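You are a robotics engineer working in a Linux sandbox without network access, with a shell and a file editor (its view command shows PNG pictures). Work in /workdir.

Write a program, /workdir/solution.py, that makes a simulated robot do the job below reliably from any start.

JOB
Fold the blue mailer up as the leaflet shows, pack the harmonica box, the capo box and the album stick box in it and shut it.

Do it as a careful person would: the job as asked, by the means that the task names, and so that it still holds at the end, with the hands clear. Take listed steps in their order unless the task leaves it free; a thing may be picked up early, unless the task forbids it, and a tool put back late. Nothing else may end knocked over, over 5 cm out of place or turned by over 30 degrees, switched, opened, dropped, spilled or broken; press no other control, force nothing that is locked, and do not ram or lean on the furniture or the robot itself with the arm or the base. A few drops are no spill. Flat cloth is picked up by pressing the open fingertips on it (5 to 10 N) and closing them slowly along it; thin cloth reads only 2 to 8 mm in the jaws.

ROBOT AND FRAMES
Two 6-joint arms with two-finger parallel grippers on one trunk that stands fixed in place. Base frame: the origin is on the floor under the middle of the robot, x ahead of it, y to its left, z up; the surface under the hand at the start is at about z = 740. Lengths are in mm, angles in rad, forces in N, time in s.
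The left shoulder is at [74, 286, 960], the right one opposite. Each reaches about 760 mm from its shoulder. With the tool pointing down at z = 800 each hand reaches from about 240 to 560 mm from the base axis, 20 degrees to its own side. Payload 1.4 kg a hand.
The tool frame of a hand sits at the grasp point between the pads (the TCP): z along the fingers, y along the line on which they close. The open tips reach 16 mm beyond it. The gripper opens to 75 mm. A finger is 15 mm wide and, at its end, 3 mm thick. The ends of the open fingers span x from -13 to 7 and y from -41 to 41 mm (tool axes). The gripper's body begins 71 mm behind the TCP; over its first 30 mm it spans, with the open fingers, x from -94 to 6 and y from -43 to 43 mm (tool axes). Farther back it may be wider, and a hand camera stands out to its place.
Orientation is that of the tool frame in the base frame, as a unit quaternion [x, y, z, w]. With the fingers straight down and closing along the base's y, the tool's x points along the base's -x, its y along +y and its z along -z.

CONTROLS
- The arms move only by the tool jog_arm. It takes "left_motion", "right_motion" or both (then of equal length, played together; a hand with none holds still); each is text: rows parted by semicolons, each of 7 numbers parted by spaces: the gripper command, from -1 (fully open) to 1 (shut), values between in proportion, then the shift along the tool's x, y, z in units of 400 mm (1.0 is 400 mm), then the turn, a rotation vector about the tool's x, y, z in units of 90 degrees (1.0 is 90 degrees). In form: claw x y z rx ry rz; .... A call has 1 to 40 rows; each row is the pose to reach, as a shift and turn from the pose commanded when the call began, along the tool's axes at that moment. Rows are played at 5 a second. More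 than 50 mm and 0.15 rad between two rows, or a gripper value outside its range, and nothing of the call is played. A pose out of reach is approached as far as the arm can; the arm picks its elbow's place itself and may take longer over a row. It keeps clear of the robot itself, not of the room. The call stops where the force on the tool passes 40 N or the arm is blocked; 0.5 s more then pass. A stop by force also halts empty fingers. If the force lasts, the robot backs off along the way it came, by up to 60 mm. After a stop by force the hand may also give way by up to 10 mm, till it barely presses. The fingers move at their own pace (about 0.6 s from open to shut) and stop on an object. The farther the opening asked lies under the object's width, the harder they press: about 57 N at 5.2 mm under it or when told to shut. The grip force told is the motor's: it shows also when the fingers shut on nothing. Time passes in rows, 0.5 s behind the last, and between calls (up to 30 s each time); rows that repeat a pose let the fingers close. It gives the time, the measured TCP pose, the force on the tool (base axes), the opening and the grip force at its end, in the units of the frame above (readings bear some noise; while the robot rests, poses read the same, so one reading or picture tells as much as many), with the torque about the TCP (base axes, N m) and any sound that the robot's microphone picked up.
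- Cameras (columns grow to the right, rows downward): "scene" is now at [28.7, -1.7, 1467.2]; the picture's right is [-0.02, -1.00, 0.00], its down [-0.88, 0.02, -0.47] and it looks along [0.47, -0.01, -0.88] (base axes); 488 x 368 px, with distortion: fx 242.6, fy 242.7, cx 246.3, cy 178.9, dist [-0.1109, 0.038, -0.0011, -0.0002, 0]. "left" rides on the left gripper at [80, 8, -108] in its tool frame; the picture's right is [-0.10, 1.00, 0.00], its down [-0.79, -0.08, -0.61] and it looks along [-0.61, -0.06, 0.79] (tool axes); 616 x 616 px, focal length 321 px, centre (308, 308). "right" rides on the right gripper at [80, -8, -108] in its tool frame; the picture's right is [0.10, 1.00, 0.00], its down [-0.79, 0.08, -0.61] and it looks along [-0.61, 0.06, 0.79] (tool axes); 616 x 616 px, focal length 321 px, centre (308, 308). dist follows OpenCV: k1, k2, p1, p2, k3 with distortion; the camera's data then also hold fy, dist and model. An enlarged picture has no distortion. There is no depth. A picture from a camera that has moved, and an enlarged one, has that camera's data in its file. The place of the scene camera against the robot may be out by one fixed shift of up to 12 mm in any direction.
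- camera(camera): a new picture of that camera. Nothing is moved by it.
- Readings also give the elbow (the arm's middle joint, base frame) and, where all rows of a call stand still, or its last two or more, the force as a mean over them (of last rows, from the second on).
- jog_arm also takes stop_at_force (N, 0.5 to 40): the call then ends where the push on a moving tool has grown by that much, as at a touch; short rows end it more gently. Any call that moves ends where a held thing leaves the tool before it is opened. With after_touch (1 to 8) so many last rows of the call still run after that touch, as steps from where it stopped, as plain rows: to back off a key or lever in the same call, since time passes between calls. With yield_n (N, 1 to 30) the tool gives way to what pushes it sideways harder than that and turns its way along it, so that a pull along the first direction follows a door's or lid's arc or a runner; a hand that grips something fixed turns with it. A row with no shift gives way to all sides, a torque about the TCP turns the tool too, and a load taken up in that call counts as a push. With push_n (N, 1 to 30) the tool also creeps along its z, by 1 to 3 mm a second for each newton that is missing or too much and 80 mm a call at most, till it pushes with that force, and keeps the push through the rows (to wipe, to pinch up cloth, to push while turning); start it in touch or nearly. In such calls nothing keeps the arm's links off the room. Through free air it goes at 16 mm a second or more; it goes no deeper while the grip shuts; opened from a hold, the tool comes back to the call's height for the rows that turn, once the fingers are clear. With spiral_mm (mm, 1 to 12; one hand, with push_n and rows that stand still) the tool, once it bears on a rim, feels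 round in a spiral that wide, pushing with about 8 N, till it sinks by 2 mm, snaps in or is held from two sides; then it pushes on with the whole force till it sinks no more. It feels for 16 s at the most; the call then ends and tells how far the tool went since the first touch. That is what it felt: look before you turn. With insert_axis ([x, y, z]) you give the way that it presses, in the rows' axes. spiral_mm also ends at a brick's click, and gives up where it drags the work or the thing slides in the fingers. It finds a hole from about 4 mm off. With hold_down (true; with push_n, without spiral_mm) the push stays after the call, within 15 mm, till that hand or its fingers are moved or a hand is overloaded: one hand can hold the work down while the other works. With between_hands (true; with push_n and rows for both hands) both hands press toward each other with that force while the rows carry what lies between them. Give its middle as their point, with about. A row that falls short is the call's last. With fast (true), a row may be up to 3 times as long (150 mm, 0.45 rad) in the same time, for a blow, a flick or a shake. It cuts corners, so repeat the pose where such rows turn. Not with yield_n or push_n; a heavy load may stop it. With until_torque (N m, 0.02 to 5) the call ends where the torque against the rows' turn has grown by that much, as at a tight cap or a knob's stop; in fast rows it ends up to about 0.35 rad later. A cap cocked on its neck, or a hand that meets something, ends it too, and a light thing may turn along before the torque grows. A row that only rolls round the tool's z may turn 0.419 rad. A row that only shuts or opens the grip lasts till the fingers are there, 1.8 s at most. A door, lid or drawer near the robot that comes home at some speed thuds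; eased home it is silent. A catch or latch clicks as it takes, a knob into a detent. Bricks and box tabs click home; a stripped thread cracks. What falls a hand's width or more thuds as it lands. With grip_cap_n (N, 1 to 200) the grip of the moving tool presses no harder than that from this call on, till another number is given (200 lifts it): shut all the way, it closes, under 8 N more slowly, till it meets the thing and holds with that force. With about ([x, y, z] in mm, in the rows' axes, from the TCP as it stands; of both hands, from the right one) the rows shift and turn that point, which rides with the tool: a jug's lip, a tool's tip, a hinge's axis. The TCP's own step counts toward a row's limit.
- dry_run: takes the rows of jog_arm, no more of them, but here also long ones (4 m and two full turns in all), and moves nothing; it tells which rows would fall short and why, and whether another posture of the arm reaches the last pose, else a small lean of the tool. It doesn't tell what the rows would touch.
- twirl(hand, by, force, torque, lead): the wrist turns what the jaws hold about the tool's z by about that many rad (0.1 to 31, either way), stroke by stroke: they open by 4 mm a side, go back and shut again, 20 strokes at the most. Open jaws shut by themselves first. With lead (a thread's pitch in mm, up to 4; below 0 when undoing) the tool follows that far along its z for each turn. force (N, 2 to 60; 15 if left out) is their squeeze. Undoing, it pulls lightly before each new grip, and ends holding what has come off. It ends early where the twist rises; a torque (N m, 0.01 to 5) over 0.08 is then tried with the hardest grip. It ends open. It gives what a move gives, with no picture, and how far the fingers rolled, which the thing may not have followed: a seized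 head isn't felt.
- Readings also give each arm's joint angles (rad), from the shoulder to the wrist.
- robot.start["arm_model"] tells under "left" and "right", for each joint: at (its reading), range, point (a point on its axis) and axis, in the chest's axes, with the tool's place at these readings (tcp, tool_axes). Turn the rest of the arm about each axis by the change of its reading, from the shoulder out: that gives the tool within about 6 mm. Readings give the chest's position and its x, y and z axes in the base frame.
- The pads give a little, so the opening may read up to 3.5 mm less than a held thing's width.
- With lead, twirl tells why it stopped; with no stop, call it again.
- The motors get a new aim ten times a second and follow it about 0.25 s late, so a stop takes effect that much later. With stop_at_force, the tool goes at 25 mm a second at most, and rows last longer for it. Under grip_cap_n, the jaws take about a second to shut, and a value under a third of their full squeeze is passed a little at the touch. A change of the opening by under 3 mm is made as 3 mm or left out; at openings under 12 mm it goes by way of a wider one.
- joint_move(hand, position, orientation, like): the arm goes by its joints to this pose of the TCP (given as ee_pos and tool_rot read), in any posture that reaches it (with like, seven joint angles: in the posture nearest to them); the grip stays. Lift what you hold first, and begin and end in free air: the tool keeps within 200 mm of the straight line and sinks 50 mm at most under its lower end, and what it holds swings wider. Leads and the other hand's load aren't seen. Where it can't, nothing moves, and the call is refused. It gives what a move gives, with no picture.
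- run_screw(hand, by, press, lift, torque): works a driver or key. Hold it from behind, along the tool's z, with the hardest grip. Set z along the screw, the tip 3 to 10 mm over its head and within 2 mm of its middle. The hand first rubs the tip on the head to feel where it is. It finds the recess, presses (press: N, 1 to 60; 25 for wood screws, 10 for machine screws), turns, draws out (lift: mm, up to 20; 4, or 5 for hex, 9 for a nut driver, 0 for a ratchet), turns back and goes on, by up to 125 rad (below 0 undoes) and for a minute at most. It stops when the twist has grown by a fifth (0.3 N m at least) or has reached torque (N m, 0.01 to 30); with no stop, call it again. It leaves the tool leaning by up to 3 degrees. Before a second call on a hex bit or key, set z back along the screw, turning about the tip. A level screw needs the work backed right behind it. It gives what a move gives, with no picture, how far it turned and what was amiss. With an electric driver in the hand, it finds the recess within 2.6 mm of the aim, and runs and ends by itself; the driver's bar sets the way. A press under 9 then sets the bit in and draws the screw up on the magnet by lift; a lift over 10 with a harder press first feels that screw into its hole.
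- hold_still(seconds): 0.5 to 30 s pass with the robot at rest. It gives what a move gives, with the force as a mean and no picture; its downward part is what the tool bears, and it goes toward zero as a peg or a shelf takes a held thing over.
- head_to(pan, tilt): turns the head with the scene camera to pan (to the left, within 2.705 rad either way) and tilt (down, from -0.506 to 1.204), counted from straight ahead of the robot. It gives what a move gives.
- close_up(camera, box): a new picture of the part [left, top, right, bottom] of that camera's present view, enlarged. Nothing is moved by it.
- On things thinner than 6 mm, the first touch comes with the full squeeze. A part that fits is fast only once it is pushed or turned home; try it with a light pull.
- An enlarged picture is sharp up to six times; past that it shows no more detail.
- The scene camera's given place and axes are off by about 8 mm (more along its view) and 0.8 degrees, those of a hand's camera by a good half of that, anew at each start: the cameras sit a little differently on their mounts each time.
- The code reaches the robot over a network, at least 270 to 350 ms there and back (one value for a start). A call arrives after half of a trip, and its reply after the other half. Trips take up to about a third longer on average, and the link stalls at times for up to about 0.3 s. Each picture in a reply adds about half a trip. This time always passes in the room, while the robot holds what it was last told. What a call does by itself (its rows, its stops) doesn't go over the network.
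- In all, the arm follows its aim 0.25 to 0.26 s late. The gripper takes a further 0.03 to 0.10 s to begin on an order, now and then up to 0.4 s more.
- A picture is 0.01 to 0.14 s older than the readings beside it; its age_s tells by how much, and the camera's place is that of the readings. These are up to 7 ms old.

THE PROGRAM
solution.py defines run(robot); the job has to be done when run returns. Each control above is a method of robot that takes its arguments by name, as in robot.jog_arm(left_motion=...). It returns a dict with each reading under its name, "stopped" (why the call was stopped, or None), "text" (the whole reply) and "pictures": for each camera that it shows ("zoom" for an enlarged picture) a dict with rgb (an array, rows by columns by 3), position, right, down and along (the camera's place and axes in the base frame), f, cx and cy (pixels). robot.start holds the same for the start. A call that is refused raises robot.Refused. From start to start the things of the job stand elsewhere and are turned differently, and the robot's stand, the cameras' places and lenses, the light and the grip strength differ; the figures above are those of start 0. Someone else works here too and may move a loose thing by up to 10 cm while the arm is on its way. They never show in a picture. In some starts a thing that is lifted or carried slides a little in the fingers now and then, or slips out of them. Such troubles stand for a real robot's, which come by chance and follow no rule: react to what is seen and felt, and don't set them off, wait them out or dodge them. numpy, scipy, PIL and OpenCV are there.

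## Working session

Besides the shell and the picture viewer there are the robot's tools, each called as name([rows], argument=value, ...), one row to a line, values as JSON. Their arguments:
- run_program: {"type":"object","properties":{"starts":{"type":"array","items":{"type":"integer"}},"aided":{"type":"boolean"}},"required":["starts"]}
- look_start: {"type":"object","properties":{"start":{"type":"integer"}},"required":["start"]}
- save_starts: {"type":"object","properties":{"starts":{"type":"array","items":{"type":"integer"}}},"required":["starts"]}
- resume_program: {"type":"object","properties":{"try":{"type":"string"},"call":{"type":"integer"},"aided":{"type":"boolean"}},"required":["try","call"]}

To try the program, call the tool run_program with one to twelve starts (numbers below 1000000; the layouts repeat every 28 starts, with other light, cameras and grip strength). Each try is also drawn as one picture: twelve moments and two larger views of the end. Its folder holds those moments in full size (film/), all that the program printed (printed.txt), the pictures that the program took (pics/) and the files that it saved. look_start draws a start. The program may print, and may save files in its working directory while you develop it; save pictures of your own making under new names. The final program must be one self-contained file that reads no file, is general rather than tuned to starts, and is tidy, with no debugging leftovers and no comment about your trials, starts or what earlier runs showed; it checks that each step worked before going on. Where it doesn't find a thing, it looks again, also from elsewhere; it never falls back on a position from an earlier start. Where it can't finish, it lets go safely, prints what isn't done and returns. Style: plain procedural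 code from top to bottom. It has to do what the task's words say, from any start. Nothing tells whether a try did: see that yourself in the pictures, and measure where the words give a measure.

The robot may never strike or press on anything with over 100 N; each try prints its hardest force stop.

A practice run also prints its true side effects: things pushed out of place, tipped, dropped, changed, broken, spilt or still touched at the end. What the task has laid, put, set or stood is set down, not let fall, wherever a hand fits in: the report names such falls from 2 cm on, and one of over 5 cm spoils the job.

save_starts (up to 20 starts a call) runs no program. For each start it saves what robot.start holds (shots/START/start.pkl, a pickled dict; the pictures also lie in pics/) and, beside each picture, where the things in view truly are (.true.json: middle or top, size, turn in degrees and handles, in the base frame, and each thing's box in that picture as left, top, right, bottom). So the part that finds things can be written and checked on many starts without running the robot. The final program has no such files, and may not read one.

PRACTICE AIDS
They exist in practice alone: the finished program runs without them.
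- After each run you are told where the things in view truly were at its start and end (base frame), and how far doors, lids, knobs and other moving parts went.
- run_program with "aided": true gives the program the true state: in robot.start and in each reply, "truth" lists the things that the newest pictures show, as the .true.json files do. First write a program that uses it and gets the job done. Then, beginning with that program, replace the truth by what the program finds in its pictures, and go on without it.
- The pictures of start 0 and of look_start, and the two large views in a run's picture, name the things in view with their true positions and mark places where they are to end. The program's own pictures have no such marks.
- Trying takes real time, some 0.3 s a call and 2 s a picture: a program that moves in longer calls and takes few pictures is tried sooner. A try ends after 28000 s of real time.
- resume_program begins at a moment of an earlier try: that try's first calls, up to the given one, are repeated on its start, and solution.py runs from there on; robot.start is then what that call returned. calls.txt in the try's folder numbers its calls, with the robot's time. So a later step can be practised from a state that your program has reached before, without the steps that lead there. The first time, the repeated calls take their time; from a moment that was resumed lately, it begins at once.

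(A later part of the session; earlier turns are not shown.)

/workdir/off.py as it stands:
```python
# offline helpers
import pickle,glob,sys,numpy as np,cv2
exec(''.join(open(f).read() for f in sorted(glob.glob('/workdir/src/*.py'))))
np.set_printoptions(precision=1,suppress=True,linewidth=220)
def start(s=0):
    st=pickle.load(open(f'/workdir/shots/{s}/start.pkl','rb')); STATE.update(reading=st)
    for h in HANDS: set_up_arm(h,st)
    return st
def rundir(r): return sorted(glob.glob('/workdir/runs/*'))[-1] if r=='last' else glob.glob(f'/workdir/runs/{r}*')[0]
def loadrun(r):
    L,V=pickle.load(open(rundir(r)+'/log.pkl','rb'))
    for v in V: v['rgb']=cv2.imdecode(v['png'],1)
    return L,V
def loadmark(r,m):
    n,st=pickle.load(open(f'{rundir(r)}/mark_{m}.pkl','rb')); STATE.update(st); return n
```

```bash
cd /workdir; cat src/ab_card.py src/c_hands.py; cat e.py; cat dbg.py; cat build.py
```

```text
# ---------------------------------------------------------------- the mailer

CARD = 2.8
SIDE_OF = {"left": -1, "right": 1}


def card_panels():
    """Each panel's parent, a point on its crease, the way out from it and its outline on the flat blank."""
    panels = {
        "floor": (None, None, None, [(-103.3, -59), (103.3, -59), (103.3, 59), (-103.3, 59)]),
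        "front": ("floor", (0, -59), (0, -1), [(-100.5, -131.8), (100.5, -131.8), (100.5, -59), (-100.5, -59)]),
        "back": ("floor", (0, 59), (0, 1), [(-100.5, 59), (100.5, 59), (100.5, 131.8), (-100.5, 131.8)]),
        "lid": ("back", (0, 131.8), (0, 1), [(-92.3, 131.8), (92.3, 131.8), (92.3, 245.5), (-92.3, 245.5)]),
        "flap": ("lid", (0, 245.5), (0, 1), [(-87.2, 245.5), (87.2, 245.5), (87.2, 289), (81, 304.5), (65, 310.9),
                                             (-65, 310.9), (-81, 304.5), (-87.2, 289)]),
    }
    for side, s in SIDE_OF.items():
        def mirrored(outline, t=1):
            return [(s * u, t * v) for u, v in outline][::s * t]

        ear = [(100, 62), (151, 62), (154.4, 66), (154.4, 114.2), (130, 127.9), (100, 130)]
        wing = [(92.1, 133.5), (110, 137.8), (125.8, 146.5), (135.9, 155.2), (145.6, 166.6), (155, 181.6), (155, 215.7),
                (92.1, 238.4)]
        panels.update({
            side + " front ear": ("front", (s * 100, -95), (s, 0), mirrored(ear, -1)),
            side + " back ear": ("back", (s * 100, 95), (s, 0), mirrored(ear)),
            side + " outer": ("floor", (s * 103.3, 0), (s, 0),
                              mirrored([(103.3, -60.2), (176.4, -60.2), (176.4, 60.2), (103.3, 60.2)])),
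            side + " top": (side + " outer", (s * 176.4, 0), (s, 0),
                            mirrored([(176.4, -56.3), (183.2, -56), (183.2, 56), (176.4, 56.3)])),
            side + " inner": (side + " top", (s * 183.2, 0), (s, 0),
                              mirrored([(183.2, -56), (253.3, -53), (253.3, 53), (183.2, 56)])),
            side + " wing": ("lid", (s * 92.1, 190), (s, 0), mirrored(wing)),
        })
    return panels


PANELS = card_panels()


def folded(name, points, folds):
    """Where points (u, v, height over the mid-plane) of a panel of the flat blank lie with these folds made."""
    points = np.asarray(points, float)
    while name != "floor":
        parent, crease, out, _ = PANELS[name]
        crease = np.array([*crease, 0.0])
        points = (points - crease) @ turn([out[1], -out[0], 0], folds.get(name, 0.0)).T + crease
        name = parent
    return points + CARD / 2 * UP


# ---------------------------------------------------------------- hand work on the mailer

def at(point, lean, grip=0.0, finger=0, force=(0, 0, 0), mirror=1):
    """A waypoint with a fingertip at a point of the mailer's frame.

    `lean` is (camera, tilt, pitch): the azimuth of the hand's camera side, the fingers' tilt from
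    straight down toward a quarter turn left of it, and their pitch away from it.  `finger` is 0 for
    the middle between the tips, else +1 for the finger that a positive tilt lowers or -1 for the other.
    """
    camera, tilt, pitch = lean
    flip = np.array([mirror, 1, 1])
    x = heading(flip * [cos(camera), sin(camera), 0])
    tool = np.column_stack([x, np.cross(-UP, x), -UP]) @ turn([1, 0, 0], mirror * tilt) @ turn([0, 1, 0], -pitch)
    tip = TIP + [0, mirror * finger * (grip / 2 + 1), 0]
    return place(flip * point) - tool @ tip, tool, grip, heading(flip * force)


def raised(waypoint, height):
    return waypoint[0] + height * UP, waypoint[1], waypoint[2], np.zeros(3)


def angles_for(hand, waypoint):
    q, miss = solve(hand, *waypoint[:2])
    if miss > 8:
        raise Trouble(f"a place is out of the {hand} hand's reach")
    return q, waypoint[2]


def go_to(**waypoints):
    travel(**{hand: angles_for(hand, waypoint) for hand, waypoint in waypoints.items()}, rest=0)


def rise(*hands, height=90):
    """Take the pressure off and go straight up."""
    move(**{hand: [raised((*aim(hand), None), 0), raised((*aim(hand), None), height)] for hand in hands}, rest=0)


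def park(*hands):
    travel(**{hand: (park_angles(hand), 0.0) for hand in hands})


def bear_down(newtons, height=90, **waypoints):
    """Come down from above and press the fingertips on these places."""
    go_to(**{hand: raised(w, height) for hand, w in waypoints.items()})
    move(**{hand: raised(w, 9) for hand, w in waypoints.items()})
    settle(*waypoints, within=1.5)
    move(**{hand: [w, (*w[:3], -newtons * UP)] for hand, w in waypoints.items()})


def reaching(hand, spot):
    """A waypoint with the shut fingers on a spot of the room, leaning outward as far as the reach needs."""
    away = (spot - STATE[hand]["point"][0]) * [1, 1, 0]
    across = np.cross(UP, unit(away))
    tool = turn(across, -np.interp(np.linalg.norm(away), [400, 540, 600], [0, 28, 44])) @ axes(-UP, across)
    return spot - tool @ TIP, tool, 0.0, np.zeros(3)


def slide(goal, spots):
    """Press both hands on the best two of these spots of the mailer and slide it to a new pose."""
    start = np.array(STATE["mailer"])
    track = []
    for share in np.linspace(0, 1, 2 + int(max(np.abs(goal - start) * [1, 1, 3]) / 20)):
        STATE["mailer"] = start + (goal - start) * share
        track.append(place(spots))
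    track = track[0] + 1.35 * (np.array(track) - track[0])  # the fingertips creep over the card
    cost = {}
    for hand in HANDS:
        reach = np.linalg.norm((track - STATE[hand]["point"][0])[..., :2], axis=2)
        cost[hand] = (np.maximum(reach - 470, 0) + 4 * np.maximum(reach - 580, 0) + 4 * np.maximum(290 - reach, 0)
                      + 4 * np.maximum(290 - track[..., 0], 0)).max(0)
    apart = (track[:, :, None, 1] - track[:, None, :, 1]).min(0)
    total = cost["left"][:, None] + cost["right"] + 4 * np.maximum(150 - apart, 0) + 0.3 * np.maximum(300 - apart, 0)
    chosen = dict(zip(HANDS, np.unravel_index(total.argmin(), total.shape)))
    bear_down(10, **{hand: reaching(hand, track[0, k]) for hand, k in chosen.items()})
    ways = {hand: [] for hand in HANDS}
    for hand, k in chosen.items():
        for last, spot in zip(track[:-1, k], track[1:, k]):
            pull = (spot - last) / max(np.linalg.norm(spot - last), 3)
            ways[hand].append((*reaching(hand, spot)[:3], 10 * (0.45 * pull - UP)))
    move(**ways, step=20, rest=3)
    rise(*HANDS)


def flip(hand, edge, out, camera, span, top):
    """Pinch a flat panel between its free edge and its face and roll the hand, so that it keeps a bend."""
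    way = np.sign(sin(out - camera))
    outward = np.array([cos(out), sin(out), 0])
    edge = np.array([*edge, CARD])

    def rolled(angle, width, foot, grip, newtons):
        middle = edge - outward * foot + (outward * cos(angle) + UP * sin(angle)) * width / 2
        return at(middle, (camera, way * angle, pitch), grip, force=-newtons * UP)

    for pitch in (0, 10, 20, 30):
        if max(solve(hand, *w[:2])[1] for w in (raised(rolled(0, span, span, 0, 0), 60), rolled(top, span, span, 0, 0))) < 2:
            break
    bear_down(20, 60, **{hand: rolled(-2.4, span + 3, span, span + 3, 0)})
    foot = span - 1.5
    move(**{hand: rolled(-2.4, span, foot, 0.0, 20)}, rest=8, grip_cap_n=12)
    for angle in (4, 20, top):
        move(**{hand: rolled(angle, span, foot, 0.0, 20)}, step=2)
        if opening(hand) < span - 14:
            break
    back = max(angle - 33, -2.4)
    move(**{hand: rolled(back, span, foot, 0.0, 20)}, step=4)
    move(**{hand: rolled(back, span, foot, OPEN, 0)}, rest=4, grip_cap_n=200)
    rise(hand)


def arc(wall, along, radius, angle):
    """A point that swings with a wall of the floor: `along` its crease, `radius` out and `angle` up."""
    _, crease, out, _ = PANELS[wall]
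    out = np.array([*out, 0.0])
    return np.array([*crease, CARD / 2]) + along * np.abs(np.cross(UP, out)) + radius * (out * cos(angle) + UP * sin(angle))


def swung(waypoint, wall, angle):
    """A waypoint carried round a wall's crease as if the hand were fixed to the wall."""
    _, crease, out, _ = PANELS[wall]
    pivot, step = place([*crease, CARD / 2]), turn(heading([out[1], -out[0], 0]), angle)
    return pivot + step @ (waypoint[0] - pivot), step @ waypoint[1], waypoint[2], step @ waypoint[3]
def ear(end,top,m=1):
    t=-1 if end=='front' else 1
    o=(0,0,52)
    E=lambda r,a,F=0,z=34: at((100+r*cos(a),t*(62-r*sin(a)),z),o,force=F*np.array([-sin(a),-t*cos(a),0]),mirror=m)
    h='right' if m>0 else 'left'
    move(**{h:[E(90,-14,0,60),E(85,-14),E(44,-22)]}); rp(h,'behind ear')
    for a in (30,70,100,top):
        move(**{h:[E(42,a-20,1.5),E(42,a,1.5)]},step=10); rp(h,a)
    call('hold_still',seconds=6); snap(60*m,0,50,150)
    move(**{h:[E(42,100),E(42,70),at((150,0,50),o,mirror=m),at((200,0,70),o,mirror=m)]}); rp(h,'out')
def experiment():
    upd(); STATE['verbose']=1
    slide(np.array([405,190,10-90.]),np.array([(135,-40,CARD),(-135,-40,CARD)])); upd(); say(STATE['mailer']); STATE['verbose']=0
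    move(right=raised((*aim('right'),None),30)); park('right')
    bear_down(18,left=at((-45,27,CARD),(180,0,20))); upd()
    u=55; o=(0,30,30); g=45
    go_to(right=at((u,-140,50),(0,10,30),g,1)); move(right=at((u,-140,7),o,g,1)); settle('right')
    move(right=[at((u,-140,5),o,g,1),at((u,-122,5),o,g,1)],step=8); rp('right','under',ftip('right',1))
    B=lambda a,F=0: at(arc('front',u,np.interp(a,[60,100],[58,52]),a),(0,np.interp(a,[50,110],[30,55]),30),np.interp(a,[60,110],[45,30]),1,force=F*np.array([0,sin(a),cos(a)]))
    move(right=[B(a,min(a/15,3.5)) for a in range(10,91,10)],step=12); rp('right',90)
    move(right=[B(a,4) for a in range(100,141,10)],step=12); rp('right',140)
    call('hold_still',seconds=8); snap(20,-40,40,170); rp('right')
    move(right=[B(a) for a in (125,110,90,70)]+[at((u+10,-110,60),(0,35,30),30,1),at((150,-110,70),(0,10,40),0,0)]); rp('right','away')
    rise('left',height=12); upd(); bear_down(18,14,left=at((-62,5,CARD),(180,0,28))); upd()
    mark('front')
    ear('front',122); upd()
    ear('back',122); upd()
    snap(30,0,50,190)
    mark('ears')


# ======== practice only
import pickle, base64, zlib, traceback, time
np.set_printoptions(precision=1, suppress=True, linewidth=220)
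DBG = {'n': 0, 'out': [], 'truth': {}, 'log': [], 'views': []}
_call = call
def say(*a):
    DBG['out'].append(f"[{DBG['n']}] " + ' '.join(('%.1f' % x if isinstance(x, (float, np.floating)) else str(x)) for x in a))
def call(name, **kw):
    r = _call(name, **kw); DBG['n'] += 1
    if r.get('truth'): DBG['truth'] = {t['name']: t for t in r['truth']}
    for l in r['text'].split('\n'):
        if not l.startswith(('left_', 'right_', 'chest', 'head', 'clock', 'taken', 'left joints', 'right joints','stops so far')) and name not in ('close_up', 'camera'): say('  >>', l[:200])
    if r.get('stopped'): say('  >> STOP', r['stopped'])
    DBG['log'].append((DBG['n'], name, {h: (joints(h), STATE[h]['sent'], STATE[h]['goal'], opening(h)) for h in HANDS if h in STATE}, r.get('truth'), STATE.get('mailer')))
    return r
_scene_view, _hand_view = scene_view, hand_view
def keep(v):
    ok, b = cv2.imencode('.png', v['rgb'])
    DBG['views'].append(dict({k: x for k, x in v.items() if k != 'rgb'}, png=b, n=DBG['n'], truth=dict(DBG['truth']), mailer=np.array(STATE.get('mailer', 0)), folds=dict(STATE.get('folds', {})), arms={h: (true_chain(h, joints(h)), opening(h)) for h in HANDS}))
    return v
def scene_view(points=None): return keep(_scene_view(points))
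def hand_view(hand): return keep(_hand_view(hand))
def local(p):
    x, y, yaw = STATE['mailer']; return (np.asarray(p, float) - [x, y, TABLE]) @ turn(UP, yaw)
def true_mailer():
    T = DBG['truth']
    if 'blue mailer' not in T: return None
    b = T['blue mailer']; m = np.array([b['centre'][0], b['centre'][1], b['yaw']])
    if 'true0' not in STATE: STATE['true0'] = (m, np.array(STATE['mailer']))
    t0, m0 = STATE['true0']
    d = turn(UP, m0[2] - t0[2])[:2, :2] @ (m[:2] - t0[:2])
    return np.r_[m0[:2] + d, m0[2] + m[2] - t0[2]]
def ang(only=None):
    T = DBG['truth']; s = ' '.join(f"{k}={t['now']:.0f}" for k, t in sorted((''.join(w[0] for w in n[12:].split()), t) for n, t in T.items() if 'now' in t) if abs(t['now']) > 0.5 and (only is None or k in only))
    m = true_mailer()
    if m is not None:
        b = T['blue mailer']; d = np.r_[local([m[0], m[1], 0])[:2], m[2] - STATE['mailer'][2]]
        if np.abs(d).max() > 1.4 or b['tilt']: s += f" | off {d.round().astype(int)} tilt {b['tilt']} z{b['centre'][2]:.0f}"
    return s
def tip(h):
    p, R = pose(h); return local(p + R @ TIP)
def rp(h, *tag):
    p, R = pose(h); pa, Ra = aim(h); r = STATE['reading']
    F = np.array(r.get(h + '_mean force', r[h + '_ft_force'])) @ turn(UP, STATE['mailer'][2])
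    m = STATE.pop('miss', 0)
    say(*tag, h[0], 'tip', tip(h), 'err', local(p + R @ TIP) - local(pa + Ra @ TIP), 'F', F.round().astype(int), f"op {opening(h):.0f}", ('MISS %.0f' % m) if m > 1 else '', '|', ang())
def mark(name):
    st = {k: v for k, v in STATE.items() if k not in ('robot', 'reading')}
    st['scene'] = {k: v for k, v in st['scene'].items() if k != 'rgb'}
    pickle.dump((DBG['n'], st), open(f'mark_{name}.pkl', 'wb')); say('MARK', name)
def snap(u=0, v=0, z=30, r=130):
    return scene_view(place([[u + a * r, v + b * r * .7, z] for a in (-1, 1) for b in (-1, 1)]))
def run(robot):
    try:
        if RESUME:
            DBG['n'], st = pickle.loads(zlib.decompress(base64.b64decode(RESUME)))
            STATE.clear(); STATE.update(st); STATE.update(robot=robot, reading=robot.start)
            for h in HANDS: STATE[h].setdefault('force',np.zeros(3))
            if 'left_ee_pos' not in robot.start: call('hold_still', seconds=0.5)
        else:
            begin(robot)
        experiment()
    except BaseException:
        say(traceback.format_exc()); print(traceback.format_exc()[-600:])
    finally:
        open('out.txt', 'w').write('\n'.join(DBG['out']) + '\n')
        pickle.dump((DBG['log'], DBG['views']), open('log.pkl', 'wb'))
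def ftip(h,f):
    p,R=pose(h); return local(p+R@(TIP+[0,f*(opening(h)/2+1),0]))
def upd():
    m=true_mailer()
    if m is not None: STATE['mailer']=m
def now(n): return DBG['truth'].get('blue mailer '+n,{}).get('now',-99)
_rise=rise
def rise(*hands,**k):
    if STATE.get('verbose'):
        for h in hands: rp(h,'before rise')
    _rise(*hands,**k)
import sys,glob,pickle,zlib,base64
src=''.join(open(f).read() for f in sorted(glob.glob('/workdir/src/*.py')))
if len(sys.argv)>1 and sys.argv[1]!='final':
    res='None'
    if len(sys.argv)>2:
        d=glob.glob(f'/workdir/runs/{sys.argv[2]}*')[0]
        b=open(f'{d}/mark_{sys.argv[3]}.pkl','rb').read()
        res=repr(base64.b64encode(zlib.compress(b)).decode()); print('try',d.split('/')[-1],'call',pickle.loads(b)[0])
    src+=open('/workdir/dbg.py').read()+f'RESUME={res}\n'+open(sys.argv[1]).read()
open('/workdir/solution.py','w').write(src)
compile(src,'solution.py','exec')
```

```bash
cd /workdir; cat mock.py; cat chk.py
```

```text
from chk import *
import chk, off, inspect
G=off.__dict__
REC=[]; OPT=dict(card=True,ignore=())
def _where():
    for f in inspect.stack(0)[2:]:
        if f.function not in ('move','travel','go_to','rise','park','play','bear_down','<dictcomp>','_where','send'): return f"{f.function}:{f.lineno}"
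def _play(paths,rest=2,**o):
    n=len(next(iter(paths.values()))); w=_where(); rec=dict(w=w,miss=STATE.pop('miss',0),jm=(9,0),card=(999,),plate=(999,),arm=(999,))
    for k in sorted(set(list(range(0,n,2))+[n-1])):
        for h,p in paths.items(): STATE[h].update(goal=p[k][0],sent=p[k][0],grip=p[k][1],force=p[k][2])
        if OPT.get('fast'):
            for h in paths: rec['jm']=min(rec['jm'],jmargin(h,STATE[h]['goal']))
            continue
        c={h:arm_cloud(h,STATE[h]['goal'],STATE[h]['grip']) for h in HANDS}
        for h in paths:
            rec['jm']=min(rec['jm'],jmargin(h,STATE[h]['goal'])); rec['plate']=min(rec['plate'],arm_plate(c[h]))
            if OPT['card']: rec['card']=min(rec['card'],arm_card(c[h],STATE['folds'],OPT['ignore']))
        rec['arm']=min(rec['arm'],arm_arm(c['left'],c['right']))
        if any(np.linalg.norm(STATE[h]['force'])>5 for h in HANDS):
            c={h:arm_cloud(h,STATE[h]['goal']+strain(h,STATE[h]['goal'],STATE[h]['force']),STATE[h]['grip']) for h in HANDS}
            d=arm_arm(c['left'],c['right']); rec['arm']=min(rec['arm'],(d[0],d[1]+'*',d[2]))
            for h in paths: d=arm_plate(c[h]); rec['plate']=min(rec['plate'],(d[0],d[1]+'*'))
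    REC.append(rec); return True
G['play']=_play; G['settle']=lambda *a,**k:None; G['joints']=lambda h:STATE[h]['goal']; G['opening']=lambda h:75
def reset(x,y,psi,folds={}):
    setm(x,y,psi); STATE['folds']=dict(folds); REC.clear(); STATE.pop('miss',0)
    for h in HANDS: STATE[h].update(goal=park_angles(h),sent=park_angles(h),grip=0.,force=np.zeros(3))
def total():
    o=dict(miss=max(r['miss'] for r in REC),**{k:min(r[k] for r in REC) for k in ('jm','card','plate','arm')}); return o
def show(all=False):
    for r in REC:
        if all or r['miss']>2 or r['card'][0]<3 or r['plate'][0]<20 or r['arm'][0]<20: print('  ',r['w'],fmt(r))
_j=off.joints
G['joints']=lambda h:np.array(STATE['reading'][h+'_joint angles'])[JOINTS]
start(0)
G['joints']=lambda h:STATE[h]['goal']
play=_play
def jump(h,w,**folds):
    STATE['folds'].update({k.replace('_',' '):v for k,v in folds.items()})
    q,m=solve(h,*w[:2],STATE[h]['goal']); STATE['miss']=m; _play({h:[(q,w[2],w[3])]})
def say(*a): pass
rp=snap=upd=mark=ftip=ang=lambda *a,**k:0
call=G['call']=lambda *a,**k:{}
now=lambda n:90
# offline geometry checker
from off import *
from scipy.spatial import cKDTree
def _poly_pts(poly,st):
    poly=np.array(poly,np.float32); lo,hi=poly.min(0),poly.max(0); out=[]
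    for a,b in zip(poly,np.roll(poly,-1,0)):
        n=max(1,int(np.linalg.norm(b-a)/st)); out+=[a+(b-a)*i/n for i in range(n)]
    for x in np.arange(lo[0]+st/2,hi[0],st):
        for y in np.arange(lo[1]+st/2,hi[1],st):
            if cv2.pointPolygonTest(poly,(float(x),float(y)),True)>st/3: out.append((x,y))
    return np.array(out)
def _box(lo,hi,st=9):
    g=[np.linspace(a,b,max(2,int((b-a)/st)+2)) for a,b in zip(lo,hi)]
    P=np.array(np.meshgrid(*g)).reshape(3,-1).T
    return P[((P==lo)|(P==hi)).any(1)]
FP=_poly_pts([(7,16),(-5,16),(-50,-37),(-75,-52),(-75,-62),(7,-62)],5)
FT=np.interp(-FP[:,1],[-16,14,62],[2.2,8,26])
BODY=_box((-98,-50,-95),(7,50,-62))
CAM=np.vstack([_box((-20,-7,-135),(85,7,-122)),_box((74,-15,-142),(108,15,-108))])
def gripper(hand,g):
    f=[np.column_stack([FP[:,0],s*(g/2+t*FT),FP[:,1]]) for s in (1,-1) for t in (0,1)]
    cam=CAM+[0,8 if hand=='left' else -8,0]*(CAM[:,:1]>70)
    P=np.vstack(f+[BODY,cam]); n=len(FP)
    tag=np.array(['fing']*4*n+['body']*len(BODY)+['cam']*len(CAM),dtype='U6'); tag[:4*n][np.tile(FP[:,1]>-2,4)]='tip'
    return P,tag
def arm_cloud(hand,q,g,true=True):
    p,R,J,A=(true_chain if true else chain)(hand,q)
    P,tag=gripper(hand,g); P=p+P@R.T; r=np.zeros(len(P))
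    S=[]
    def cap(a,b,rad,name):
        for s in np.linspace(0,1,max(2,int(np.linalg.norm(b-a)/12))): S.append((*(a+(b-a)*s),rad,name))
    w=p+R@[-44.1,0,-166.3]
    cap(p+R@[-44.1,0,-110],w,31,'mot')
    cap(w,w-A[4]*58,33,'j5')
    d=unit(J[3]-w)
    cap(w-A[4]*58,J[3]-A[4]*30,30,'j5')
    cap(J[3]-A[3]*14,J[3]+A[3]*14,33,'j4')
    # forearm: 245 along, 60 across
    e=J[3]-J[2]; a=np.arctan2(60,245); ax=spin(A[3]*a)@unit(e); ax2=spin(-A[3]*a)@unit(e)
    up=J[3]-245*(ax if ax[2]<ax2[2] else ax2)
    cap(up,J[3],30,'fore'); cap(J[2],up,45,'elb'); cap(J[1],J[2],33,'upper')
    P=np.vstack([P,[s[:3] for s in S]]); r=np.r_[r,[s[3] for s in S]]; tag=np.r_[tag,[s[4] for s in S]]
    return P,r,tag
def arm_arm(a,b):
    from scipy.spatial.distance import cdist
    d=cdist(a[0][::1],b[0][::1])-a[1][:,None]-b[1][None]; i,j=np.unravel_index(d.argmin(),d.shape)
    return d[i,j],a[2][i],b[2][j]
def arm_plate(a,x=165,z=866):
    d=np.hypot(np.maximum(a[0][:,0]-x,0),np.maximum(np.abs(a[0][:,2]-z+10)-10,0))-a[1]; d[a[2]=='upper']=999
    return d.min(),a[2][d.argmin()]
def panel_dist(P,name,folds):
    o=folded(name,[[0,0,0],[1,0,0],[0,1,0],[0,0,1]],folds); L=(P-o[0])@(o[1:]-o[0]).T
    poly=np.array(PANELS[name][3],float); a,b=poly,np.roll(poly,-1,0); e=b-a
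    w=L[:,None,:2]-a; t=np.clip((w*e).sum(2)/(e*e).sum(1),0,1); d=np.linalg.norm(w-t[...,None]*e,axis=2).min(1)
    ins=(e[:,0]*w[...,1]-e[:,1]*w[...,0]>=0).all(1)
    return np.hypot(np.where(ins,0,d),L[:,2])-1.4
def loc(p):
    x,y,yaw=STATE['mailer']; return (np.asarray(p,float)-[x,y,TABLE])@turn(UP,yaw)
def arm_card(c,folds,touch=()):
    P=loc(c[0]); best=(999,'','')
    for n in PANELS:
        d=panel_dist(P,n,folds)-c[1]
        flat=abs(folded(n,np.c_[np.array(PANELS[n][3]),np.zeros(len(PANELS[n][3]))],folds)[:,2]).max()<2
        if n in touch or flat: d[(c[2]=='tip')|(c[2]=='fing')]=999
        if d.min()<best[0]: best=(d.min(),str(c[2][d.argmin()]),n)
    d=P[:,2]-c[1]; d[c[2]=='tip']=999; d[(c[2]=='fing')]+=3
    if d.min()<best[0]: best=(d.min(),str(c[2][d.argmin()]),'table')
    return best
def setm(x,y,psi): STATE['mailer']=np.array([x,y,psi-90.])
def T(u,v,z,zd,yd,g=0,f=0,F=(0,0,0)):
    R=axes(heading(zd),heading(yd)); return (place([u,v,z])-R@(TIP+[0,f*(g/2+1),0]),R,g,heading(F))
def jmargin(h,q):
    r=STATE[h]['range']; m=np.minimum(q-r[:,0],r[:,1]-q); m[2]=min(m[2],q[2]-0.25); return m.min(),int(m.argmin())+1
def check(h,way,other=None,q=None):
    # way: list of (waypoint, folds, touch)
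    out=dict(miss=0,jm=(9,0),card=(999,),plate=(999,),arm=(999,))
    for k,(w,folds,touch) in enumerate(way):
        q,m=solve(h,w[0],w[1],q); c=arm_cloud(h,q,w[2])
        out['miss']=max(out['miss'],m); out['jm']=min(out['jm'],jmargin(h,q)+(k,))
        out['card']=min(out['card'],arm_card(c,folds,touch)+(k,)); out['plate']=min(out['plate'],arm_plate(c)+(k,))
        if other is not None: out['arm']=min(out['arm'],arm_arm(c,other)+(k,))
    return out
def fmt(o):
    f=lambda t:' '.join('%.2g'%x if isinstance(x,float) and abs(x)<3 else '%.0f'%x if isinstance(x,float) else str(x) for x in t)
    return f"miss {o['miss']:.0f} | jm {f(o['jm'])} | card {f(o['card'])} | plate {f(o['plate'])}"+(f" | arm {f(o['arm'])}" if o['arm'][0]<999 else '')
def tool(az,tilt,roll):
    z=np.array([cos(az)*sin(tilt),sin(az)*sin(tilt),-cos(tilt)]); y=np.array([-sin(az),cos(az),0])
    return z,turn(z,roll)@y
def W(p,o,g=0,f=0): return T(*p,*tool(*o),g,f)
def score(o): return min(o['card'][0],o['plate'][0]-10,o['arm'][0]-10,o['jm'][0]*150-o['miss']*3)
def cloud(h,w): return arm_cloud(h,solve(h,w[0],w[1])[0],w[2])
```

```bash
cd /workdir; cat src/b_see.py; cat off.py; cat old/e_back.py; ls runs; ls old; cat mont.py
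```

```text
# ---------------------------------------------------------------- cameras

# Free edges of the flat blank's right half, as runs of (u, v) with the card on their left.
BLANK_EDGES = [
    [(11, -131.8), (100.5, -131.8)],
    [(100.5, -130), (130, -127.7), (154.4, -114), (154.4, -66)],
    [(156, -60.2), (176.6, -60.2)],
    [(176.6, -56.3), (253.3, -53), (253.3, -43)],
    [(253.3, -18), (253.3, 18)],
    [(253.3, 43), (253.3, 53), (176.6, 56.4)],
    [(176.6, 60.3), (156, 60.3)],
    [(154.4, 66), (154.4, 114.3), (130, 128.1), (115, 129.4)],
    [(125.8, 145.2), (135.9, 154.2), (145.6, 166.6), (155, 181.6), (155, 215.7), (92.3, 238.4)],
    [(87.2, 247), (87.2, 288)],
    [(64, 310.9), (0, 310.9)],
]
CAMERA_AT = {"left": np.array([80.0, 8.0, -108.0]), "right": np.array([80.0, -8.0, -108.0])}


def view_of(picture):
    """A camera as a dict with its place, its axes as columns, and its lens."""
    view = {key: picture[key] for key in ("rgb", "f", "cx", "cy", "fy", "dist") if key in picture}
    columns = np.column_stack([picture["right"], picture["down"], picture["along"]])
    view.update(at=np.array(picture["position"], float), axes=Rotation.from_matrix(columns).as_matrix())
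    return view


def project(view, points):
    x, y, depth = ((np.atleast_2d(points) - view["at"]) @ view["axes"]).T
    depth = np.maximum(depth, 1e-3)
    x, y = x / depth, y / depth
    if "dist" in view:
        k1, k2, p1, p2, k3 = view["dist"]
        r2 = x * x + y * y
        scale = 1 + k1 * r2 + k2 * r2 ** 2 + k3 * r2 ** 3
        x, y = (x * scale + 2 * p1 * x * y + p2 * (r2 + 2 * x * x),
                y * scale + p1 * (r2 + 2 * y * y) + 2 * p2 * x * y)
    return np.column_stack([view["cx"] + view["f"] * x, view["cy"] + view.get("fy", view["f"]) * y])


def nudged(view, change):
    return dict(view, at=view["at"] + change[:3], axes=spin(change[3:]) @ view["axes"])


def scene_view(points=None):
    """A picture of the scene camera, enlarged round these points if any are given."""
    if points is None:
        picture = call("camera", camera="scene")["pictures"]["scene"]
    else:
        pixels = project(STATE["scene"], points)
        low, high = pixels.min(0) - 4, pixels.max(0) + 4
        size = STATE["scene_size"]
        half = np.clip(((high - low) / size).max(), 1 / 6, 1) * size / 2
        middle = np.clip((low + high) / 2, half, size - half)
        box = np.round(np.r_[middle - half, middle + half]).astype(int)
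        picture = call("close_up", camera="scene", box=box.tolist())["pictures"]["zoom"]
    return dict(view_of(picture), at=STATE["scene"]["at"], axes=STATE["scene"]["axes"])


def hand_camera(hand, q, errors=None):
    """Place and axes of a hand's camera at these joint angles."""
    errors = STATE[hand]["errors"] if errors is None else errors
    p, tool = true_chain(hand, q, errors)[:2]
    at, looks = STATE[hand]["camera"]
    return p + tool @ (at + errors[12:15]), tool @ spin(errors[15:18]) @ looks


def hand_view(hand):
    view = view_of(call("camera", camera=hand)["pictures"][hand])
    view["at"], view["axes"] = hand_camera(hand, joints(hand))
    view["hand"], view["joints"], view["opening"] = hand, joints(hand), opening(hand)
    return view


def blueness(rgb):
    soft = cv2.GaussianBlur(rgb.astype(np.float32), (0, 0), 0.8)
    return (soft[..., 2] - soft[..., 0]) / (soft[..., 2] + soft[..., 0] + 12), soft[..., 0]


def from_above(view, image, height, corner, size, grain):
    """An image laid out on a level plane: rows along x and columns along y from `corner`."""
    x, y = np.meshgrid(corner[0] + grain * np.arange(size[0]), corner[1] + grain * np.arange(size[1]), indexing="ij")
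    pixels = project(view, np.column_stack([x.ravel(), y.ravel(), np.full(x.size, height)])) - 0.5
    pixels = pixels.reshape(*size, 2).astype(np.float32)
    return cv2.remap(image, pixels[..., 0], pixels[..., 1], cv2.INTER_LINEAR)


def place(points):
    """From the mailer's frame to the room."""
    x, y, yaw = STATE["mailer"]
    return np.asarray(points, float) @ turn(UP, yaw).T + [x, y, TABLE]


def heading(directions):
    """Directions from the mailer's frame to the room."""
    return np.asarray(directions, float) @ turn(UP, STATE["mailer"][2]).T


def blank_outline():
    points, outward = [], []
    for run in BLANK_EDGES:
        for a, b in zip(np.array(run[:-1], float), np.array(run[1:], float)):
            along = unit(b - a)
            for distance in np.arange(2.5, np.linalg.norm(b - a) - 2.4, 4):
                u, v = a + distance * along
                points += [(u, v, CARD), (-u, v, CARD)]
                outward += [(along[1], -along[0], 0), (-along[1], -along[0], 0)]
    return np.array(points), np.array(outward)


def find_blank(view):
    """Set the mailer's pose to where the blank's shape best covers the blue; gives the share covered."""
    grain, corner, size = 4.0, np.array([-100.0, -800.0]), (300, 400)
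    blue = from_above(view, (blueness(view["rgb"])[0] > 0).astype(np.float32), TABLE + CARD, corner, size, grain)
    half = np.array([point for run in BLANK_EDGES for point in run], float)
    shape = np.vstack([half, half[::-1] * [-1, 1]])
    best = (-1, None)
    for yaw in np.arange(-180, 180, 3.0):
        stamp = np.zeros((171, 171), np.float32)
        corners = (shape @ turn(UP, yaw)[:2, :2].T / grain + 85)[:, ::-1]
        cv2.fillPoly(stamp, [np.round(corners * 16).astype(np.int32)], 1.0, shift=4)
        cover = cv2.filter2D(blue, -1, stamp / stamp.sum(), borderType=cv2.BORDER_CONSTANT)
        cell = np.unravel_index(cover.argmax(), size)
        if cover[cell] > best[0]:
            best = (cover[cell], np.r_[corner + grain * np.array(cell), yaw])
    STATE["mailer"] = best[1]
    return best[0]


def blue_edges(view, points, outward, maps, reach):
    """Near each outline point, the pixel where blue card gives way to the table."""
    pixels = project(view, points)
    along = project(view, points + 0.5 * np.cross(UP, outward)) - pixels
    normal = np.column_stack([along[:, 1], -along[:, 0]])
    normal /= np.linalg.norm(normal, axis=1)[:, None] + 1e-9
    normal *= np.sign(((project(view, points + 0.5 * outward) - pixels) * normal).sum(1))[:, None]
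    steps = np.arange(-reach - 4, reach + 4.01, 0.5)
    grid = pixels[:, None] + steps[None, :, None] * normal[:, None] - 0.5
    blue, red = (map_coordinates(m, [grid[..., 1], grid[..., 0]], order=1, cval=np.nan) for m in maps)
    border = (blue[:, :-16] > 0) & (blue[:, 16:] < -0.2) & (red[:, 16:] > np.maximum(1.5 * red[:, :-16], 40))
    slope = np.nan_to_num(blue[:, 7:-9] - blue[:, 9:-7])
    score = slope * border * (1 - 0.3 * np.abs(steps[8:-8]) / max(reach, 30))
    each, peak = np.arange(len(points)), np.clip(score.argmax(1), 1, score.shape[1] - 2)
    before, top, after = (slope[each, peak + i] for i in (-1, 0, 1))
    offset = steps[8:-8][peak] + 0.5 * np.clip(0.5 * (after - before) / np.maximum(2 * top - before - after, 1e-6), -1, 1)
    return pixels + offset[:, None] * normal, normal, score[each, peak] > 0.02


def camera_on_blank(view, reaches):
    """The camera's pose from the flat blank's outline, with the fit's weight matrix; None if it fails."""
    points, outward = blank_outline()
    points, outward, maps = place(points), heading(outward), blueness(view["rgb"])
    for reach in reaches:
        found, normal, good = blue_edges(view, points, outward, maps, reach)
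        if good.sum() < 50:
            return None

        def gaps(change):
            return ((project(nudged(view, change), points[good]) - found[good]) * normal[good]).sum(1)

        change = np.zeros(6)
        for k in range(6):
            gap = gaps(change)
            slopes = np.column_stack([(gaps(change + d) - gap) / d.sum() for d in np.diag([0.1] * 3 + [1e-4] * 3)])
            weight = 1 / (1 + (gap / max(0.7, reach / (3 + 2 * k))) ** 2)
            firmness = slopes.T @ (slopes * weight[:, None])
            change -= np.linalg.solve(firmness + reach * np.diag([0.01] * 3 + [10] * 3), slopes.T @ (weight * gap))
        gap = gaps(change)
        view = nudged(view, change)
    if (np.abs(gap) < 1.2).sum() < max(60, 0.75 * len(gap)):
        return None
    return dict(view, firmness=firmness)


def fit_arm(hand, sights):
    """Joint offsets, mounting error and camera error that explain the camera poses seen."""
    spread = np.r_[[0.02, 0.025, 0.025, 0.06, 0.04, 0.03], [15, 12, 6], [0.008, 0.008, 0.015], [6] * 3, [0.007] * 3]
    usual = np.r_[np.zeros(10), -0.012, np.zeros(7)]
    floor = np.diag([0.4] * 3 + [0.002] * 3) ** 2
    whiten = [np.linalg.inv(np.linalg.cholesky(2 * np.linalg.inv(s["firmness"]) + floor)) for s in sights]

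    def misfit(scaled):
        errors, rows = usual + scaled * spread, [scaled]
        for sight, weight in zip(sights, whiten):
            at, looks = hand_camera(hand, sight["joints"], errors)
            rows.append(weight @ np.r_[at - sight["at"], spin_of(looks @ sight["axes"].T)])
        return np.concatenate(rows)

    fit = least_squares(misfit, (STATE[hand]["errors"] - usual) / spread, loss="soft_l1", f_scale=2.0, max_nfev=30)
    STATE[hand]["errors"] = usual + fit.x * spread
    return np.abs(fit.fun[18:]).reshape(-1, 6).max(1)


def calibrate_arm(hand):
    """Look at the flat blank from several sides and fit the arm's errors to the pictures."""
    side = 1 if hand == "right" else -1
    foot = STATE[hand]["point"][0]
    sights = []
    # tip place in the mailer's frame, lean outward and inward from the shoulder, roll
    for u, v, z, out, inward, roll in (
            (60, 40, 190, 0, 0, 0), (150, 40, 110, 10, 30, -60), (20, -10, 100, 35, 10, 0), (-30, 60, 120, 15, -25, 60),
            (60, 150, 110, 5, 0, -75), (130, 10, 90, -15, 35, 10), (40, 40, 130, 30, 20, 70), (80, 60, 90, 10, -20, -20),
            (100, 0, 160, 10, 0, 30), (0, 100, 160, 25, 10, -30), (120, 100, 150, 20, 0, 0)):
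        p = place([side * u, v, z])
        p[0] = max(p[0], 290)
        ahead = unit((p - foot) * [1, 1, 0])
        across = np.cross(UP, ahead)
        for extra in (0, 10, 20, 30, 40):
            tool = (turn(across, -out - extra) @ turn(ahead, side * inward) @ axes(-UP, across) @ turn(UP, side * roll))
            q, miss = solve(hand, p, tool, margin=0.15)
            if miss < 1:
                break
        if miss > 1 or not travel(**{hand: (q, 0.0)}, rest=4):
            continue
        note_lag(hand)
        sight = camera_on_blank(hand_view(hand), (45, 45, 25, 12, 6, 3, 3) if len(sights) < 3 else (25, 12, 6, 3, 3))
        if sight is not None:
            sights.append(sight)
            misfits = fit_arm(hand, sights)
        if len(sights) >= 8:
            break
    return len(sights) >= 5 and np.median(misfits) < 2.5 and (misfits > 5).sum() <= 1


def calibrate_scene():
    """Find the blank and set the scene camera's pose by its outline."""
    STATE["scene"] = view_of(call("camera", camera="scene")["pictures"]["scene"])
    STATE["scene_size"] = np.array(STATE["scene"]["rgb"].shape[1::-1], float)
    if find_blank(STATE["scene"]) < 0.6:
        return False
    outline = place(blank_outline()[0])
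    view = camera_on_blank(scene_view(outline + 0.08 * (outline - outline.mean(0))), (14, 8, 4, 3, 3))
    if view is None:
        return False
    STATE["scene"].update(at=view["at"], axes=view["axes"])
    return True


def begin(robot):
    STATE.clear()
    STATE.update(robot=robot, reading=robot.start)
    for hand in HANDS:
        set_up_arm(hand, robot.start)
        view = view_of(robot.start["pictures"][hand])
        p, tool = pose(hand)
        STATE[hand]["camera"] = (CAMERA_AT[hand], tool.T @ view["axes"])
        swing(hand, park_angles(hand))


def survey():
    """Find the blank and calibrate the cameras and arms on it."""
    for _ in range(3):
        if not calibrate_scene():
            continue
        for hand in HANDS[::-1]:
            good = calibrate_arm(hand)
            move(**{hand: (aim(hand)[0] + 60 * UP,)}, rest=0)
            travel(**{hand: (park_angles(hand), 0.0)})
            if not good:
                break
        else:
            return
    raise Trouble("the flat mailer was not found")
# offline helpers
import pickle,glob,sys,numpy as np,cv2
exec(''.join(open(f).read() for f in sorted(glob.glob('/workdir/src/*.py'))))
np.set_printoptions(precision=1,suppress=True,linewidth=220)
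def start(s=0):
    st=pickle.load(open(f'/workdir/shots/{s}/start.pkl','rb')); STATE.update(reading=st)
    for h in HANDS: set_up_arm(h,st)
    return st
def rundir(r): return sorted(glob.glob('/workdir/runs/*'))[-1] if r=='last' else glob.glob(f'/workdir/runs/{r}*')[0]
def loadrun(r):
    L,V=pickle.load(open(rundir(r)+'/log.pkl','rb'))
    for v in V: v['rgb']=cv2.imdecode(v['png'],1)
    return L,V
def loadmark(r,m):
    n,st=pickle.load(open(f'{rundir(r)}/mark_{m}.pkl','rb')); STATE.update(st); return n
def experiment():
    rise('right',height=50); upd(); ho=(30,45,22)
    bear_down(15,60,right=at((68,-28,CARD),ho)); rp('right','hold'); upd()
    B=lambda u,r,a,F,pitch=15,down=0: at(arc('back',u,r,a),(-90,55,pitch),force=F*np.array([0,-sin(a),cos(a)])-down*UP)
    move(left=[B(-180,140,5,0),B(-75,140,5,0)],step=15); rp('left','under')
    for u,r,a,F,p in ((-75,140,30,1,15),(-75,135,55,2,15),(-72,115,75,2.5,10),(-68,95,95,3,0),(-65,90,116,3.5,0)):
        move(left=B(u,r,a,F,p),step=12); rp('left',a)
    snap(0,0,100,220); rp('right')
    move(left=B(-65,90,119,3,0,1.5),right=[at((68,-28,CARD),ho),at((72,-34,12),ho)]); rp('left')
    move(right=at((190,-110,50),ho)); rp('left','alone')
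    for a in (130,140,148):
        move(left=B(-65,88,a,4,0,1),step=8); rp('left',a)
    snap(0,0,70,220)
    call('hold_still',seconds=8); rp('left')
    move(left=[B(-65,90,130,2,0),B(-65,95,110,0,0),B(-65,100,80,0,0),B(-200,110,75,0,0)],step=15); rp('left','away')
    park('left','right'); say(ang()); snap(0,30,60,260)
    mark('back')
003_start0
004_start0
005_start0
006_start0
006_start9
007_start0
008_start0
009_start0
010_start0
011_start0
012_start0
013_start0
014_start0
015_start0
016_start0
017_start0
018_start0
019_start0
020_start0
021_start0
022_start0
023_start0
024_start0
025_start0
026_start0
027_start0
028_start0
029_start0
030_start0
e1.py
e10.py
e11.py
e12.py
e13.py
e2.py
e3.py
e4.py
e5.py
e6.py
e7.py
e8.py
e9.py
e_back.py
geo.py
kin.py
lib0.py
t2.py
vis0.py
import sys,glob,numpy as np,cv2,os
# usage: mont.py run cols [scale] nums...
run=sys.argv[1]
run=sorted(glob.glob('runs/*'))[-1] if run=='last' else glob.glob(f'runs/{run}*')[0]
cols=int(sys.argv[2]); sc=float(sys.argv[3])
fs=sorted(glob.glob(run+'/pics/*.png'))
sel=sys.argv[4:]
if sel:
    out=[]
    for s in sel:
        a,b=(s.split('-')+[s])[:2] if '-' in s else (s,s)
        out+=[f for f in fs if int(a)<=int(os.path.basename(f).split('_')[0])<=int(b)]
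    fs=out
else: fs=[f for f in fs if not os.path.basename(f).startswith('000')]
L=[]
for f in fs:
    im=cv2.imread(f); 
    im=(255*(im/255.)**0.7).astype(np.uint8)
    k=sc*488/im.shape[1]; im=cv2.resize(im,None,fx=k,fy=k,interpolation=cv2.INTER_AREA if k<1 else cv2.INTER_CUBIC)
    cv2.putText(im,os.path.basename(f)[:-4],(3,14),0,0.5,(0,255,255),1); L.append(im)
rows=[]
for i in range(0,len(L),cols):
    r=L[i:i+cols]; H=max(x.shape[0] for x in r); Wd=L[0].shape[1]
    r=[cv2.copyMakeBorder(x[:,:Wd],0,H-x.shape[0],0,max(0,Wd-x.shape[1]),0) for x in r]+[np.zeros((H,Wd,3),np.uint8)]*(cols-len(r))
    rows.append(np.hstack(r))
cv2.imwrite('tmp/m.png',np.vstack(rows)); print(run,len(L))
```

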